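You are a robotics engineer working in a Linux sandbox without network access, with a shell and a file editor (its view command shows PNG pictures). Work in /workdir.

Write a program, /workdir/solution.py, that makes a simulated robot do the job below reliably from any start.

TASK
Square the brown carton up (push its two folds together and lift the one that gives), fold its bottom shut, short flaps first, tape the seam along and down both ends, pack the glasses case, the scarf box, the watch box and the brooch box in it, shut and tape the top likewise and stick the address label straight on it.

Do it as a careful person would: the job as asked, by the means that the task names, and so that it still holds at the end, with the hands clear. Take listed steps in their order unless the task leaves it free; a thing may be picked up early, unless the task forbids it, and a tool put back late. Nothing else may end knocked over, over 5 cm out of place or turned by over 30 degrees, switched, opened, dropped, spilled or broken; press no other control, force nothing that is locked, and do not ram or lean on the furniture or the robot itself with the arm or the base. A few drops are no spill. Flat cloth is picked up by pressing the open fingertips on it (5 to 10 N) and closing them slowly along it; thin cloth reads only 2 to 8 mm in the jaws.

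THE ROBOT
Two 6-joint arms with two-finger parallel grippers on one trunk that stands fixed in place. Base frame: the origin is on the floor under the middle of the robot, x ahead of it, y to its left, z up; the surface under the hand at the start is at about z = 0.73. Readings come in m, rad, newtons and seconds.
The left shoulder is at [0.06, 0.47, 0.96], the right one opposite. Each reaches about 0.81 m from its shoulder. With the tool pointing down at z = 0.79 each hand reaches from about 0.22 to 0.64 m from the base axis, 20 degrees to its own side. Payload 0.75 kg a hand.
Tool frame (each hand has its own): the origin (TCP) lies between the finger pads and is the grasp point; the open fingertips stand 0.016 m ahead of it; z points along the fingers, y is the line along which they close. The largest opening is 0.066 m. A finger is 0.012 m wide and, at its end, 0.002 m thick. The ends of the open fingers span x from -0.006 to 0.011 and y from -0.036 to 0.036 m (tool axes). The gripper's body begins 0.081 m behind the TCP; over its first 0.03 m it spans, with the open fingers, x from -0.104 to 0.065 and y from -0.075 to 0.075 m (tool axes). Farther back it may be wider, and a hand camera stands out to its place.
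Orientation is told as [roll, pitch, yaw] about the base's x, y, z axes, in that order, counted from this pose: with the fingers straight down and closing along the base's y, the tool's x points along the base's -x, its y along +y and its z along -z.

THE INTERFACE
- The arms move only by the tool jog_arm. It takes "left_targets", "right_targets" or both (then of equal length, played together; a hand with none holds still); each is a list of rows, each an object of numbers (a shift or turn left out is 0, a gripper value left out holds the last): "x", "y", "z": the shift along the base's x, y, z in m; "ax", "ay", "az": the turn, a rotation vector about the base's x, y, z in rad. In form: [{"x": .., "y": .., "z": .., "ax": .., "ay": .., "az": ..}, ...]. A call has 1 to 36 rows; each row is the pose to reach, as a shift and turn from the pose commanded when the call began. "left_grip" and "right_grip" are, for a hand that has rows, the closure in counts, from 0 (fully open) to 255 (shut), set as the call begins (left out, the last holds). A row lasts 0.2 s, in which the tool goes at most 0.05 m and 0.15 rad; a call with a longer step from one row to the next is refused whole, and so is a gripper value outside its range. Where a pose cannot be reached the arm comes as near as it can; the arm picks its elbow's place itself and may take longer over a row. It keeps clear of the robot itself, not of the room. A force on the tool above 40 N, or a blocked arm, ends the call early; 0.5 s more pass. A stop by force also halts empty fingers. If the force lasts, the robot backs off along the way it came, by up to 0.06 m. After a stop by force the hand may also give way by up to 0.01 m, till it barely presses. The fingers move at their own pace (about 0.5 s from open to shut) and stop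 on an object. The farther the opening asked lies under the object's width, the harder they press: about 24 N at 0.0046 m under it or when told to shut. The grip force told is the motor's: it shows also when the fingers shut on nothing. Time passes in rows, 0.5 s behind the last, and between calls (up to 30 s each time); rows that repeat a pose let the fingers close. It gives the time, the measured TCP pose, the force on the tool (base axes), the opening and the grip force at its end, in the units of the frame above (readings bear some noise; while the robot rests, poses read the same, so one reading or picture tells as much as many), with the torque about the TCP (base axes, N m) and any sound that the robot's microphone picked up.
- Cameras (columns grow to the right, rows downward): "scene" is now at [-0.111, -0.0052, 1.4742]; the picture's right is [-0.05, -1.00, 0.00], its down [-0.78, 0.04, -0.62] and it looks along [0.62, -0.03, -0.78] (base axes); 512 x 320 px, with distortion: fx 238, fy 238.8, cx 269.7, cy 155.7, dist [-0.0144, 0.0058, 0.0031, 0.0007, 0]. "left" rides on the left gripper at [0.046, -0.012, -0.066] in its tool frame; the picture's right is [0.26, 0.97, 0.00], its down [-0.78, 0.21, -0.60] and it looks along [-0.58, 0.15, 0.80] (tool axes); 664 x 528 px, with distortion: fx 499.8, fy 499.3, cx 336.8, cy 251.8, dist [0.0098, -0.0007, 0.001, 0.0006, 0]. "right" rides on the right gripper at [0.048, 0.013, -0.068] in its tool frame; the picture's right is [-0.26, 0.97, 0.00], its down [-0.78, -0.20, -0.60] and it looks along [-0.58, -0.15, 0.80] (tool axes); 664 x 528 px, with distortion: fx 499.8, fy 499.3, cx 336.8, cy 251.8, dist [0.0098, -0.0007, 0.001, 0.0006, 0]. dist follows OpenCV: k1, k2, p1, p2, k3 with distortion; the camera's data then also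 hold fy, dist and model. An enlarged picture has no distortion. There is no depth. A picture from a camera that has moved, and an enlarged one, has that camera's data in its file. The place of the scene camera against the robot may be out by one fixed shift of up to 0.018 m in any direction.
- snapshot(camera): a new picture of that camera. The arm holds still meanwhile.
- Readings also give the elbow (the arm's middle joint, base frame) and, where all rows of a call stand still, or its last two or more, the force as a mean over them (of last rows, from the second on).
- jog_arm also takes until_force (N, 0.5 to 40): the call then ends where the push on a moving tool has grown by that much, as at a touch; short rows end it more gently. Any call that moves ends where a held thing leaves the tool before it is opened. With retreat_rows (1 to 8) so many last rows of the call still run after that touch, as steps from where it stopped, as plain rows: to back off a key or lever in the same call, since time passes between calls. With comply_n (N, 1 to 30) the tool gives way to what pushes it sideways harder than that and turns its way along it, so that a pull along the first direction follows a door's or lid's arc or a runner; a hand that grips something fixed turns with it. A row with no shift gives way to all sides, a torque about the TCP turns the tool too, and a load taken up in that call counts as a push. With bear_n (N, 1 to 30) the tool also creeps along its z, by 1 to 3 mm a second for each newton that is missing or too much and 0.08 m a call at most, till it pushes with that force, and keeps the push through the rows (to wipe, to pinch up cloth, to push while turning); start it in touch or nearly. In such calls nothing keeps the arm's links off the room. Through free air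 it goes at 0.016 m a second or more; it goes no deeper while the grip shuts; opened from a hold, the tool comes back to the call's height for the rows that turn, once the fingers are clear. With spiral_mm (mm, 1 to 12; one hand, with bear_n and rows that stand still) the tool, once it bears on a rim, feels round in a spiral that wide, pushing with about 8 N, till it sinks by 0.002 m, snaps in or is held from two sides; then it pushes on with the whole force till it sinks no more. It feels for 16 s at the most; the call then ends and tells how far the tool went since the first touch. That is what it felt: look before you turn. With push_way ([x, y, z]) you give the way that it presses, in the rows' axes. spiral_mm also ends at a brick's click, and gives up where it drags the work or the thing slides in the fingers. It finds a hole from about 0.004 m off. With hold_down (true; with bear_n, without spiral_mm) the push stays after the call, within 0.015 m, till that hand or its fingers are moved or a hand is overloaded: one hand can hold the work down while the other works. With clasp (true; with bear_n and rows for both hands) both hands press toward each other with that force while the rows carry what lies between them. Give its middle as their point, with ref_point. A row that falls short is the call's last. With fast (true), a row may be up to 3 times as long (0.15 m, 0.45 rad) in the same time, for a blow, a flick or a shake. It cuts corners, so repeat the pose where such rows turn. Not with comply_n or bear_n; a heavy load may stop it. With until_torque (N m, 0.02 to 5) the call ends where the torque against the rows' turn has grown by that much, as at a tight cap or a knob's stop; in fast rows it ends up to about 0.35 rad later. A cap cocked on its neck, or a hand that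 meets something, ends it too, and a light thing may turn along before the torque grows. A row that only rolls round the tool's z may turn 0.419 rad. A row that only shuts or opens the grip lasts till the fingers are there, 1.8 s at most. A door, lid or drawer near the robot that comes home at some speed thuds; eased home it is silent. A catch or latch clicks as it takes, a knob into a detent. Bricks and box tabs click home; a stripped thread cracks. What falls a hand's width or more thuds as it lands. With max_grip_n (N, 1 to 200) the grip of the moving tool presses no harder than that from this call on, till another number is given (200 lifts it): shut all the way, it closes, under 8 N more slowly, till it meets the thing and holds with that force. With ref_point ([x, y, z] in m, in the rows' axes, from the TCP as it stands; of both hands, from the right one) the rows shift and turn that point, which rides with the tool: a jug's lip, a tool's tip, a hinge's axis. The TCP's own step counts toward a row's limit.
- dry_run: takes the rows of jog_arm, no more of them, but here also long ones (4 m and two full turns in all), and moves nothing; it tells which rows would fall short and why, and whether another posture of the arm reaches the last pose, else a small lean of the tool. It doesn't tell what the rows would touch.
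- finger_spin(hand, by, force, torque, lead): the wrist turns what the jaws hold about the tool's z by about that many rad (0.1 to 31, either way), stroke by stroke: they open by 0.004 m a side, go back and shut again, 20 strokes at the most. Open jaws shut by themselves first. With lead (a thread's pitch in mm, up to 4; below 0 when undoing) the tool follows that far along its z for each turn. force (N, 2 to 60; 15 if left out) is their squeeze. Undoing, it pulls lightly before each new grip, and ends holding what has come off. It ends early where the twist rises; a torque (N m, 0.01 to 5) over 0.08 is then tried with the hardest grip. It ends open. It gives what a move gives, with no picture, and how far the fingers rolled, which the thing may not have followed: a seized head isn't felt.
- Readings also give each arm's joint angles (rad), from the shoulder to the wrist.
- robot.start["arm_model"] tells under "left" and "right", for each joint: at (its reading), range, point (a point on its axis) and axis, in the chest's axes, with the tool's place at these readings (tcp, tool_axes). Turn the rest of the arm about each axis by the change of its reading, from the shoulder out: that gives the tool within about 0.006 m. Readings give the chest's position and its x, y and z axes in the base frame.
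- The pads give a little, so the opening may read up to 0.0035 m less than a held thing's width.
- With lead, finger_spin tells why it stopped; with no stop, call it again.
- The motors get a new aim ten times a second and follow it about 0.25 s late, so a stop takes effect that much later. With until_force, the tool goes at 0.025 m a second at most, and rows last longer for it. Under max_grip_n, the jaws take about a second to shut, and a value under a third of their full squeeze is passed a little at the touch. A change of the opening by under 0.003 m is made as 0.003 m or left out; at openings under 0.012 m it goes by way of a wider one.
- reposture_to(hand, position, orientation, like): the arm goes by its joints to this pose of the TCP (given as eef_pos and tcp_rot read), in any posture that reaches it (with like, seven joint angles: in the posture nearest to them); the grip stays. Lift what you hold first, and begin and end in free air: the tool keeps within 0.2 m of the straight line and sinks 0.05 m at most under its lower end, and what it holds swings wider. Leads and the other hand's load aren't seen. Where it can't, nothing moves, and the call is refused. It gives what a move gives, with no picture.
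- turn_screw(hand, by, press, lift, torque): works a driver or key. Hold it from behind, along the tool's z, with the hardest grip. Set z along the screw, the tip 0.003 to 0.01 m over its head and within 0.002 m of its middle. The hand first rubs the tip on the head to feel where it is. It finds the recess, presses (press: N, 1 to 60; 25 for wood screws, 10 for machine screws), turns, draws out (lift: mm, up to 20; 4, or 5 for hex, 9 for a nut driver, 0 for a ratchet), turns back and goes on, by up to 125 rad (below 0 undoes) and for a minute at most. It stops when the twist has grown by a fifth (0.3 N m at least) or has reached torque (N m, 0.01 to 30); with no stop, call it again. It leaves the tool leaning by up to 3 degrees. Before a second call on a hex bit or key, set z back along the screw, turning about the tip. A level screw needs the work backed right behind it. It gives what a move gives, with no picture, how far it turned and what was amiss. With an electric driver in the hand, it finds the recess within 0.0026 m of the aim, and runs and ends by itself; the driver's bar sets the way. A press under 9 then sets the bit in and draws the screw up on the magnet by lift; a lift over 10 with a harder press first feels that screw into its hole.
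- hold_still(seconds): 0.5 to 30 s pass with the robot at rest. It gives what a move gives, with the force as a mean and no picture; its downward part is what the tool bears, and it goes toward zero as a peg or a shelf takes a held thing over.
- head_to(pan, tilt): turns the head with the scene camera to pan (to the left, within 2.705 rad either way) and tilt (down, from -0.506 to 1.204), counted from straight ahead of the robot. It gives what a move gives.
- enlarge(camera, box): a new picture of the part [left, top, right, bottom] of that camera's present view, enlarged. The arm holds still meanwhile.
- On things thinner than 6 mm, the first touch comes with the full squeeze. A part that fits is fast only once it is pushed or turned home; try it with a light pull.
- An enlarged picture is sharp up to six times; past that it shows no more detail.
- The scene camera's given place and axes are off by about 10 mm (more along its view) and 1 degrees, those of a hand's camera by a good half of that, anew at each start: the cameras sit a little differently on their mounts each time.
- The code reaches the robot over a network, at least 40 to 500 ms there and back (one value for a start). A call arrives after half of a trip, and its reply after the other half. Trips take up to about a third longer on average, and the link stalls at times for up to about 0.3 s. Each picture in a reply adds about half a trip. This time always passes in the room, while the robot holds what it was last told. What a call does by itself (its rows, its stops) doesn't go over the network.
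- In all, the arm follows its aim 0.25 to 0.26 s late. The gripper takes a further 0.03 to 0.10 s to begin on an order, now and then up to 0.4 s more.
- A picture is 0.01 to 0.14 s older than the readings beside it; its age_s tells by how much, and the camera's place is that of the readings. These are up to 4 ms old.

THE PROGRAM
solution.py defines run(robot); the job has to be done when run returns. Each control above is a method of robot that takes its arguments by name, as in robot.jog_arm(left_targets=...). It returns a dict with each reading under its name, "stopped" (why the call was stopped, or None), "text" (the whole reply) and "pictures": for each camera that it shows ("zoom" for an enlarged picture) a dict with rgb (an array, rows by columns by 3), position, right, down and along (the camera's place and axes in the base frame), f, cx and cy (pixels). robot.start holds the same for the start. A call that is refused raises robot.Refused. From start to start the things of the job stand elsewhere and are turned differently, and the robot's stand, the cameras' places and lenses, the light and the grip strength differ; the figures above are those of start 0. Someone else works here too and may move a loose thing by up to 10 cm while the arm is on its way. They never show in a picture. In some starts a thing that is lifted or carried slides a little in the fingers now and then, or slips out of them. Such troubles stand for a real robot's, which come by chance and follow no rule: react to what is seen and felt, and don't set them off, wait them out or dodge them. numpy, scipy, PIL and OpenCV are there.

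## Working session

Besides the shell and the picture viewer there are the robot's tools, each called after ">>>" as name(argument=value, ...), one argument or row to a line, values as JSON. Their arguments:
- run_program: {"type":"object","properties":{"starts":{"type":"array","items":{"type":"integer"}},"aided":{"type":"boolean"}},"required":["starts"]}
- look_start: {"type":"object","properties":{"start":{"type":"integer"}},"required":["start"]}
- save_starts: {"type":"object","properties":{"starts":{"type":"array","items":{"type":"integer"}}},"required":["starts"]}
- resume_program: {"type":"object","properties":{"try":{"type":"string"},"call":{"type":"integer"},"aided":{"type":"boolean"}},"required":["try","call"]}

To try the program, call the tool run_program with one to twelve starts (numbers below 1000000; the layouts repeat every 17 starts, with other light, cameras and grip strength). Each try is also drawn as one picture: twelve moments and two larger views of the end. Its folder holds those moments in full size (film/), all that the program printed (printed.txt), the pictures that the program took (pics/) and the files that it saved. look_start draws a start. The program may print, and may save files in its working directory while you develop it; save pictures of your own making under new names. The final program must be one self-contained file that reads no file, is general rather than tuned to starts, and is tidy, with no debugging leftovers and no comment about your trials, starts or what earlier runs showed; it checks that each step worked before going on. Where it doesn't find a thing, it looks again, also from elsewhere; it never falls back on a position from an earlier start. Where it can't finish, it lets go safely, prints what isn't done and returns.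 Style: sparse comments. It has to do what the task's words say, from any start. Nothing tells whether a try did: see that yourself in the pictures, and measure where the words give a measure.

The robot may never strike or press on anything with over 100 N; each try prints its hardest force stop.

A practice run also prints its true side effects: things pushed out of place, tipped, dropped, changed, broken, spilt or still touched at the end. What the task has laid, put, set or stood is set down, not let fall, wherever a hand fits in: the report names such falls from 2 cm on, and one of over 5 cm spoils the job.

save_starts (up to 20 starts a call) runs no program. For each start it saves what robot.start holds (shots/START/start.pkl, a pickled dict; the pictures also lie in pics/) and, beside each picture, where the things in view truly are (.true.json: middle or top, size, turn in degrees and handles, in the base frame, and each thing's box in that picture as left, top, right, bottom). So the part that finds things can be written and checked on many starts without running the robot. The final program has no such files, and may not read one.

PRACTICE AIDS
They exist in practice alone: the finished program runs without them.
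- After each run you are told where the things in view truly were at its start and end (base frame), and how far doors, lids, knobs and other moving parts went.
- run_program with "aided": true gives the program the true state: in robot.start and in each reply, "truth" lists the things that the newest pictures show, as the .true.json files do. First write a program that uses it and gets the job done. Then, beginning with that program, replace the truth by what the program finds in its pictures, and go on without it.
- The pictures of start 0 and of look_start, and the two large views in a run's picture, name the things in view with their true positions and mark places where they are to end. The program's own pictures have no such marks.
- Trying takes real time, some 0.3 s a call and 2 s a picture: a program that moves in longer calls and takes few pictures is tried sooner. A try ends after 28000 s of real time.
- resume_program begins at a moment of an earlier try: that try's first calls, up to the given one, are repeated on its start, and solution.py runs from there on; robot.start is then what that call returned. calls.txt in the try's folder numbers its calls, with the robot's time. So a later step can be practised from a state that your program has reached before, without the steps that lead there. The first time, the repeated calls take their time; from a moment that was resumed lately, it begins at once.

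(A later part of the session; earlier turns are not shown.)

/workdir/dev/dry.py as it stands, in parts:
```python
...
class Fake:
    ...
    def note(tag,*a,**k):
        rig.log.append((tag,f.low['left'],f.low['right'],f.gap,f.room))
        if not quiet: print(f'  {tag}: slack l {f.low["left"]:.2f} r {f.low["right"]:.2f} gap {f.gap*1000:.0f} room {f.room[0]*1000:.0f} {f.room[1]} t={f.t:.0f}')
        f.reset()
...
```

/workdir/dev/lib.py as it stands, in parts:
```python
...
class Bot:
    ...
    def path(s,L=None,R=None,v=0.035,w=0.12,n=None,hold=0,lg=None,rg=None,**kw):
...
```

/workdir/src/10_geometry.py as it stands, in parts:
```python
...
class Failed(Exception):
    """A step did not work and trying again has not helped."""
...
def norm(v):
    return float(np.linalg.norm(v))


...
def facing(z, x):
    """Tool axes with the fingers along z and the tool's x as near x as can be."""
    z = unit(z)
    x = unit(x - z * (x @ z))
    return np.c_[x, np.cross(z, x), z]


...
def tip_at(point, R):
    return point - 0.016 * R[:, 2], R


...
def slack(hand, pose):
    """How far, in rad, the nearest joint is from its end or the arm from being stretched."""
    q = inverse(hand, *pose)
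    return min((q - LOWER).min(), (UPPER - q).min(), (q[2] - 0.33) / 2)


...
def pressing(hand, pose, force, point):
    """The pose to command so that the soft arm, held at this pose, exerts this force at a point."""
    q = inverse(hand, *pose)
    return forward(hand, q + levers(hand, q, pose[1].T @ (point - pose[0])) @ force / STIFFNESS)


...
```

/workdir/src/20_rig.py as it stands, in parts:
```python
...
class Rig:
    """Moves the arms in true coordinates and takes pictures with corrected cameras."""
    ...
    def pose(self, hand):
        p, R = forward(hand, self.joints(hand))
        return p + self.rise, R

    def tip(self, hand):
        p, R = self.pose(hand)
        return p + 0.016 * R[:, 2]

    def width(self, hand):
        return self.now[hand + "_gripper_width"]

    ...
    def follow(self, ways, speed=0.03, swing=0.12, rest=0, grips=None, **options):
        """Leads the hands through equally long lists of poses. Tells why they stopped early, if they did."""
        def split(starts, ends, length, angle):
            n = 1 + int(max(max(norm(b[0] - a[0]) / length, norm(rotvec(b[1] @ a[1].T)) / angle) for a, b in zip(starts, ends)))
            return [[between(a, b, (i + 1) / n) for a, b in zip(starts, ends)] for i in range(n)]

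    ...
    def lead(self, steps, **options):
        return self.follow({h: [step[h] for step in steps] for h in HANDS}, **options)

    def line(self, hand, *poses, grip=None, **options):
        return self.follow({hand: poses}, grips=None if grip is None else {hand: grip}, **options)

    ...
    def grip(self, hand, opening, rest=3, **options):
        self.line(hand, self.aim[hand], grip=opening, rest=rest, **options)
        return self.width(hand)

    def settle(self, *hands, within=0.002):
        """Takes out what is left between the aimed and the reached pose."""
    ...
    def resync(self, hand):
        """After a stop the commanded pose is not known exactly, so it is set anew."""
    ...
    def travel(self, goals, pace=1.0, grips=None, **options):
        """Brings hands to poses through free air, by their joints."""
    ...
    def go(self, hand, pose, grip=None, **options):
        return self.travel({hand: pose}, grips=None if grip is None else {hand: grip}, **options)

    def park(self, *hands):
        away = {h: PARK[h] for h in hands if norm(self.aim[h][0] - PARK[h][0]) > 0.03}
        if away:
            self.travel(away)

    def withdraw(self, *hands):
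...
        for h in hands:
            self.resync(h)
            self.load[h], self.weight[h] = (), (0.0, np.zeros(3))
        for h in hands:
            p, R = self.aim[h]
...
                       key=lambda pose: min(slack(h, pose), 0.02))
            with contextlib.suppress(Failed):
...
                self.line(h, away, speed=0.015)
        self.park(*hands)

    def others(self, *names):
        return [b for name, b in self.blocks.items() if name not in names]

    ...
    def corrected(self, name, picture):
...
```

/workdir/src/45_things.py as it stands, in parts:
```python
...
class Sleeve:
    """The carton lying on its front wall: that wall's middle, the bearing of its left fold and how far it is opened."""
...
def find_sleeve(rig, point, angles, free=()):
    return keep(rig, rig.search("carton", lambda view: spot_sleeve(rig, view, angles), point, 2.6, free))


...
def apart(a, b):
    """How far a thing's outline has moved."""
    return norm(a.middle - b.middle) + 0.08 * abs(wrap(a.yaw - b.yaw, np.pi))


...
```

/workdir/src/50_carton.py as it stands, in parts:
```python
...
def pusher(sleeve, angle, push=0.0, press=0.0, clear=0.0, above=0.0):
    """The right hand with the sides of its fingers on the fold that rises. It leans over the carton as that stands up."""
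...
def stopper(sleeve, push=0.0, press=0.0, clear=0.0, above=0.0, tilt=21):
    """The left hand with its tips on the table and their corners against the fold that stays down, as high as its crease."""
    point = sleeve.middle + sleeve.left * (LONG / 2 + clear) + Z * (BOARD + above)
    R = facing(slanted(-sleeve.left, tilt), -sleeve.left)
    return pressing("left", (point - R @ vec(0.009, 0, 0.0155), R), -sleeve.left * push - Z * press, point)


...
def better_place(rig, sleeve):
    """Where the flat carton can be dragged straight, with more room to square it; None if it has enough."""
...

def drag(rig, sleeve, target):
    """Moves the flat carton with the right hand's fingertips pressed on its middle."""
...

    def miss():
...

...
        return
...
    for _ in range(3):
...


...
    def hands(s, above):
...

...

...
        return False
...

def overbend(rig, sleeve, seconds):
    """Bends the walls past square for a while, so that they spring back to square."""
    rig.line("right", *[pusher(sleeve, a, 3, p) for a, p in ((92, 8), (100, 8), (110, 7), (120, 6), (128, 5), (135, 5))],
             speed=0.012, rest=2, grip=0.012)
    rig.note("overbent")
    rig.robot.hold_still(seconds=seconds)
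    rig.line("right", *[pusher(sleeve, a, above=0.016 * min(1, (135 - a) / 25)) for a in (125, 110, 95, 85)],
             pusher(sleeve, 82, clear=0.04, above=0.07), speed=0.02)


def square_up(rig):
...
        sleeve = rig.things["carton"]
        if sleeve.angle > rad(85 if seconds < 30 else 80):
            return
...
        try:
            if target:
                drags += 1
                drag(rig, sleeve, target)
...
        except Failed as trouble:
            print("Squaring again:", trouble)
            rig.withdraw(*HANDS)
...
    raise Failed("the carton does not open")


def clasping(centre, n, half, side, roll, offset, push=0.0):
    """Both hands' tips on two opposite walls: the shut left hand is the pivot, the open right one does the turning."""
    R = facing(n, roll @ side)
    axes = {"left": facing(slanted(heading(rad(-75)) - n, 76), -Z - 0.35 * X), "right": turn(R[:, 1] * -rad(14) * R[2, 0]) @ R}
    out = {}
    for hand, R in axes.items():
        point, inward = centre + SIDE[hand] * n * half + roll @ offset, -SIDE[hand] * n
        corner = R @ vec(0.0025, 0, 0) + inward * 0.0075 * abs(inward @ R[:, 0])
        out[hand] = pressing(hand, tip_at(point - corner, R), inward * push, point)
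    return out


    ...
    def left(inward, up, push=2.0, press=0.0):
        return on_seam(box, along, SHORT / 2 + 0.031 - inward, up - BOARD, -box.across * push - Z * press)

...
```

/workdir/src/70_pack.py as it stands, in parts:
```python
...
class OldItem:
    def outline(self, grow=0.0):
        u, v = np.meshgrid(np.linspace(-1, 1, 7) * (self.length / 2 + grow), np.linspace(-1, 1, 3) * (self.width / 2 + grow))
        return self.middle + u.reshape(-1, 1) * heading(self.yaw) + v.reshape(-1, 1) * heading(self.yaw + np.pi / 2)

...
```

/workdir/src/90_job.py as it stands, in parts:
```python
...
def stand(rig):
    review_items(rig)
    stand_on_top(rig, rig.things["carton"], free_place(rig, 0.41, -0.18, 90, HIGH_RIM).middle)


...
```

```bash
cd /workdir && python3 - <<'EOF'
s=open('src/50_carton.py').read()
old=s[s.index('def drag'):s.index('def overbend')]
s=s.replace(old,'''def drag(rig, sleeve, target):
    """Moves the flat carton with the right hand's fingertips pressed on its middle."""
    def hand(middle, up=0.0, press=0.0):
        point = middle - sleeve.left * 0.09 + Z * (0.008 + up)
        return pressing("right", tip_at(point, facing(-Z, -sleeve.axis)), -Z * press, point)

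    def miss():
        return (hand(target.middle)[0] - rig.pose("right")[0]) * (1, 1, 0)

    rig.go("right", hand(sleeve.middle, 0.05 + sleeve.rise[2]), grip=FULL)
    if apart(find_sleeve(rig, sleeve.centre, [sleeve.angle], HANDS), sleeve) > 0.01:
        return
    rig.go("right", hand(sleeve.middle, 0.012 + sleeve.rise[2]))
    rig.line("right", hand(sleeve.middle), hand(sleeve.middle, 0, 6), hand(target.middle, 0, 6), speed=0.007, rest=1)
    beyond = 0 * Z
    for _ in range(3):
        if norm(miss()) > 0.003 and norm(beyond) < 0.04:
            beyond = beyond + miss() * min(1, 0.02 / norm(miss()))
            rig.line("right", hand(target.middle + beyond, 0, 6), speed=0.007, rest=1)
    reached = target.middle - miss()
    rig.line("right", hand(reached, 0, 6), hand(reached), hand(reached, 0.06), speed=0.012)


def raise_walls(rig, sleeve, tilt):
    """Pushes the two folds together and lifts the right one until the walls stand. Tells whether they did."""
    def hands(s, above):
        return {"left": stopper(s, 0, 0, 0.006, above, tilt), "right": pusher(s, np.degrees(s.angle), 0, 0, 0.006, above)}

    def squeeze(*steps, **options):
        rig.lead([{"left": stopper(s, 0.8 * push, 3, tilt=tilt), "right": pusher(s, max(a, angle), push if angle < 10 else min(push, 6))}
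                  for a, push in steps], **options)
        return norm(rig.tip("left") - rig.tip("right"))

    rig.travel(hands(sleeve, 0.07), grips={"left": 0.012, "right": 0.03})
    s = find_sleeve(rig, sleeve.centre, [sleeve.angle], HANDS)
    if apart(s, sleeve) > 0.008:
        return False
    angle, most = np.degrees(s.angle), min(15, 6.5 / (s.middle[0] - 0.29 * s.left[0] - 0.06))
    rig.travel(hands(s, 0.02))
    rig.lead([hands(s, 0.006)], speed=0.015)
    rig.settle(*HANDS, within=0.001)
    rig.lead([{"left": stopper(s, 0, 1, 0.004, tilt=tilt), "right": pusher(s, angle, clear=0.004)}], speed=0.005, rest=1)
    squeeze((2, 3), (5, 5), speed=0.006, rest=1)
    span = squeeze((5, most), speed=0.003, rest=7)
    rig.note("squeezed")
    shrunk = span - squeeze((10, most), (18, 10), (28, 7), speed=0.006, rest=1)
    rig.note(f"raised {shrunk * 1000:.0f}")
    if shrunk < 0.005 and angle < 10:
        squeeze((5, 6), (2, 2), speed=0.01)
        rig.lead([hands(s, 0.003), hands(s, 0.06)], speed=0.01)
        return False
    rig.follow({"left": [stopper(s, 3, 3, tilt=tilt), stopper(s, 2, 2, tilt=tilt), stopper(s, 1, 0, 0, 0.008, 27), stopper(s, 1, 0, 0.003, 0.018, 34)],
                "right": [pusher(s, max(a, angle), f, p) for a, f, p in ((45, 5, 0), (60, 5, 1), (73, 4.5, 3), (85, 4, 6))]}, speed=0.012)
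    rig.line("left", stopper(s, 0, 0, 0.03, 0.04, 34), stopper(s, 0, 0, 0.1, 0.14, 34), stopper(s, 0, 0, 0.2, 0.2))
    return True


''')
old=s[s.index('def square_up'):s.index('def clasping')]
s=s.replace(old,'''def square_up(rig):
    seconds, drags = 10, 0
    for tilt in (21, 21, 21, 25, 18, 21, 25, 18, 21, 25, 18, 21):
        sleeve = rig.things["carton"]
        if sleeve.angle > rad(85 if seconds < 30 else 80):
            return
        target = sleeve.angle < rad(35) and drags < 5 and better_place(rig, Sleeve(sleeve.middle, sleeve.yaw, FLAT))
        angles = FLAT, rad(15), rad(45), SQUARE
        try:
            if target:
                drags += 1
                drag(rig, sleeve, target)
            elif raise_walls(rig, sleeve, tilt):
                overbend(rig, rig.things["carton"], seconds)
                seconds, angles = min(2 * seconds, 30), angles[::-1]
        except Failed as trouble:
            print("Squaring again:", trouble)
            rig.withdraw(*HANDS)
        find_sleeve(rig, rig.things["carton"].centre, angles, HANDS)
    raise Failed("the carton does not open")


''')
open('src/50_carton.py','w').write(s)
s=open('src/20_rig.py').read()
old=s[s.index('    def withdraw'):s.index('    def others')]
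s=s.replace(old,'''    def withdraw(self, *hands):
        """Eases off, lets go and backs the hands away along their fingers and upward, as far as they easily can."""
        for h in hands:
            self.resync(h)
            self.load[h], self.weight[h] = (), (0.0, np.zeros(3))
        for h in hands:
            p, R = self.aim[h]
            away = max(((p - R[:, 2] * back + Z * up, R) for back, up in ((0.04, 0.05), (0.07, 0), (0, 0.06), (0.03, 0))),
                       key=lambda pose: min(slack(h, pose), 0.02))
            with contextlib.suppress(Failed):
                self.grip(h, min(self.width(h) + 0.012, FULL), max_grip_n=200)
                self.line(h, away, speed=0.015)
        self.park(*hands)

''')
open('src/20_rig.py','w').write(s)
EOF
cat >> dev/vis.py <<'EOF'
import json
def saved(run,mark=0):
    """rig as saved at the n-th mark of a run (following resumes is up to the caller)"""
    d=glob.glob(f'/workdir/runs/{run}*')[0]; L=[l for l in open(d+'/printed.txt') if l.startswith('MARK')][mark]; t=float(L.split('t=')[1])
    k=int(d.split('start')[1])
    f=sorted(glob.glob(f'/workdir/state/{t}_*.pkl'),key=os.path.getmtime)[-1]
    r=Rig.__new__(Rig); r.__dict__.update(pickle.load(open(f,'rb'))[0]); return r
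def pic(rig,run,name):
    d=glob.glob(f'/workdir/runs/{run}*')[0]; j=json.load(open(f'{d}/pics/{name}.json')); j['rgb']=cv2.imread(f'{d}/pics/{name}.png')[...,::-1]
    if 'position' not in j: print(j.keys())
    c=name.split('_')[1]; return rig.corrected('scene' if c=='zoom' else c,j)
def overlay(view,found,parts):
    im=view.rgb.copy(); cv2.drawContours(im,cv2.findContours(outline(view,parts),cv2.RETR_LIST,cv2.CHAIN_APPROX_NONE)[0],-1,(0,255,0),1)
    e=np.dstack([np.uint8(127+127*found)]*3); cv2.drawContours(e,cv2.findContours(outline(view,parts),cv2.RETR_LIST,cv2.CHAIN_APPROX_NONE)[0],-1,(0,255,0),1); return [im,e]
EOF
ls runs/072_start1/pics | grep zoom.png | tail -6; cat runs/072_start1/pics/$(ls runs/072_start1/pics | grep zoom.json | tail -1) | head -c 600
```

```text
142_zoom.png
146_zoom.png
147_zoom.png
149_zoom.png
150_zoom.png
158_zoom.png
{"position": [-0.1096, -0.0148, 1.4771], "right": [-0.1499, -0.9887, 0.0], "down": [-0.7552, 0.1145, -0.6454], "along": [0.6381, -0.0967, -0.7639], "f": 559.7, "cx": 221.3, "cy": 182.0, "age_s": 0.045}
```

```bash
cd /workdir && wc -l src/*.py dev/*.py
```

```text
   215 src/10_geometry.py
   321 src/20_rig.py
   133 src/30_calibration.py
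   111 src/40_seeing.py
   298 src/45_things.py
   374 src/50_carton.py
   107 src/60_tape.py
   159 src/70_pack.py
    65 src/80_label.py
    33 src/90_job.py
    22 dev/cal.py
    50 dev/dry.py
   118 dev/env.py
    25 dev/fit1.py
    14 dev/fit2.py
    14 dev/fitk.py
    17 dev/fric.py
    11 dev/job.py
    18 dev/kin.py
   208 dev/lib.py
    15 dev/mont.py
    50 dev/optcal.py
    11 dev/orth.py
    16 dev/overview.py
    36 dev/sq.py
     3 dev/step.py
    20 dev/t1.py
     8 dev/t10.py
     5 dev/t11.py
    12 dev/t12.py
    19 dev/t13.py
    23 dev/t2.py
    13 dev/t3.py
    19 dev/t4.py
    12 dev/t5.py
    23 dev/t6.py
    18 dev/t7.py
    14 dev/t8.py
    49 dev/t9.py
    14 dev/tcal.py
    24 dev/vis.py
  2717 total
```

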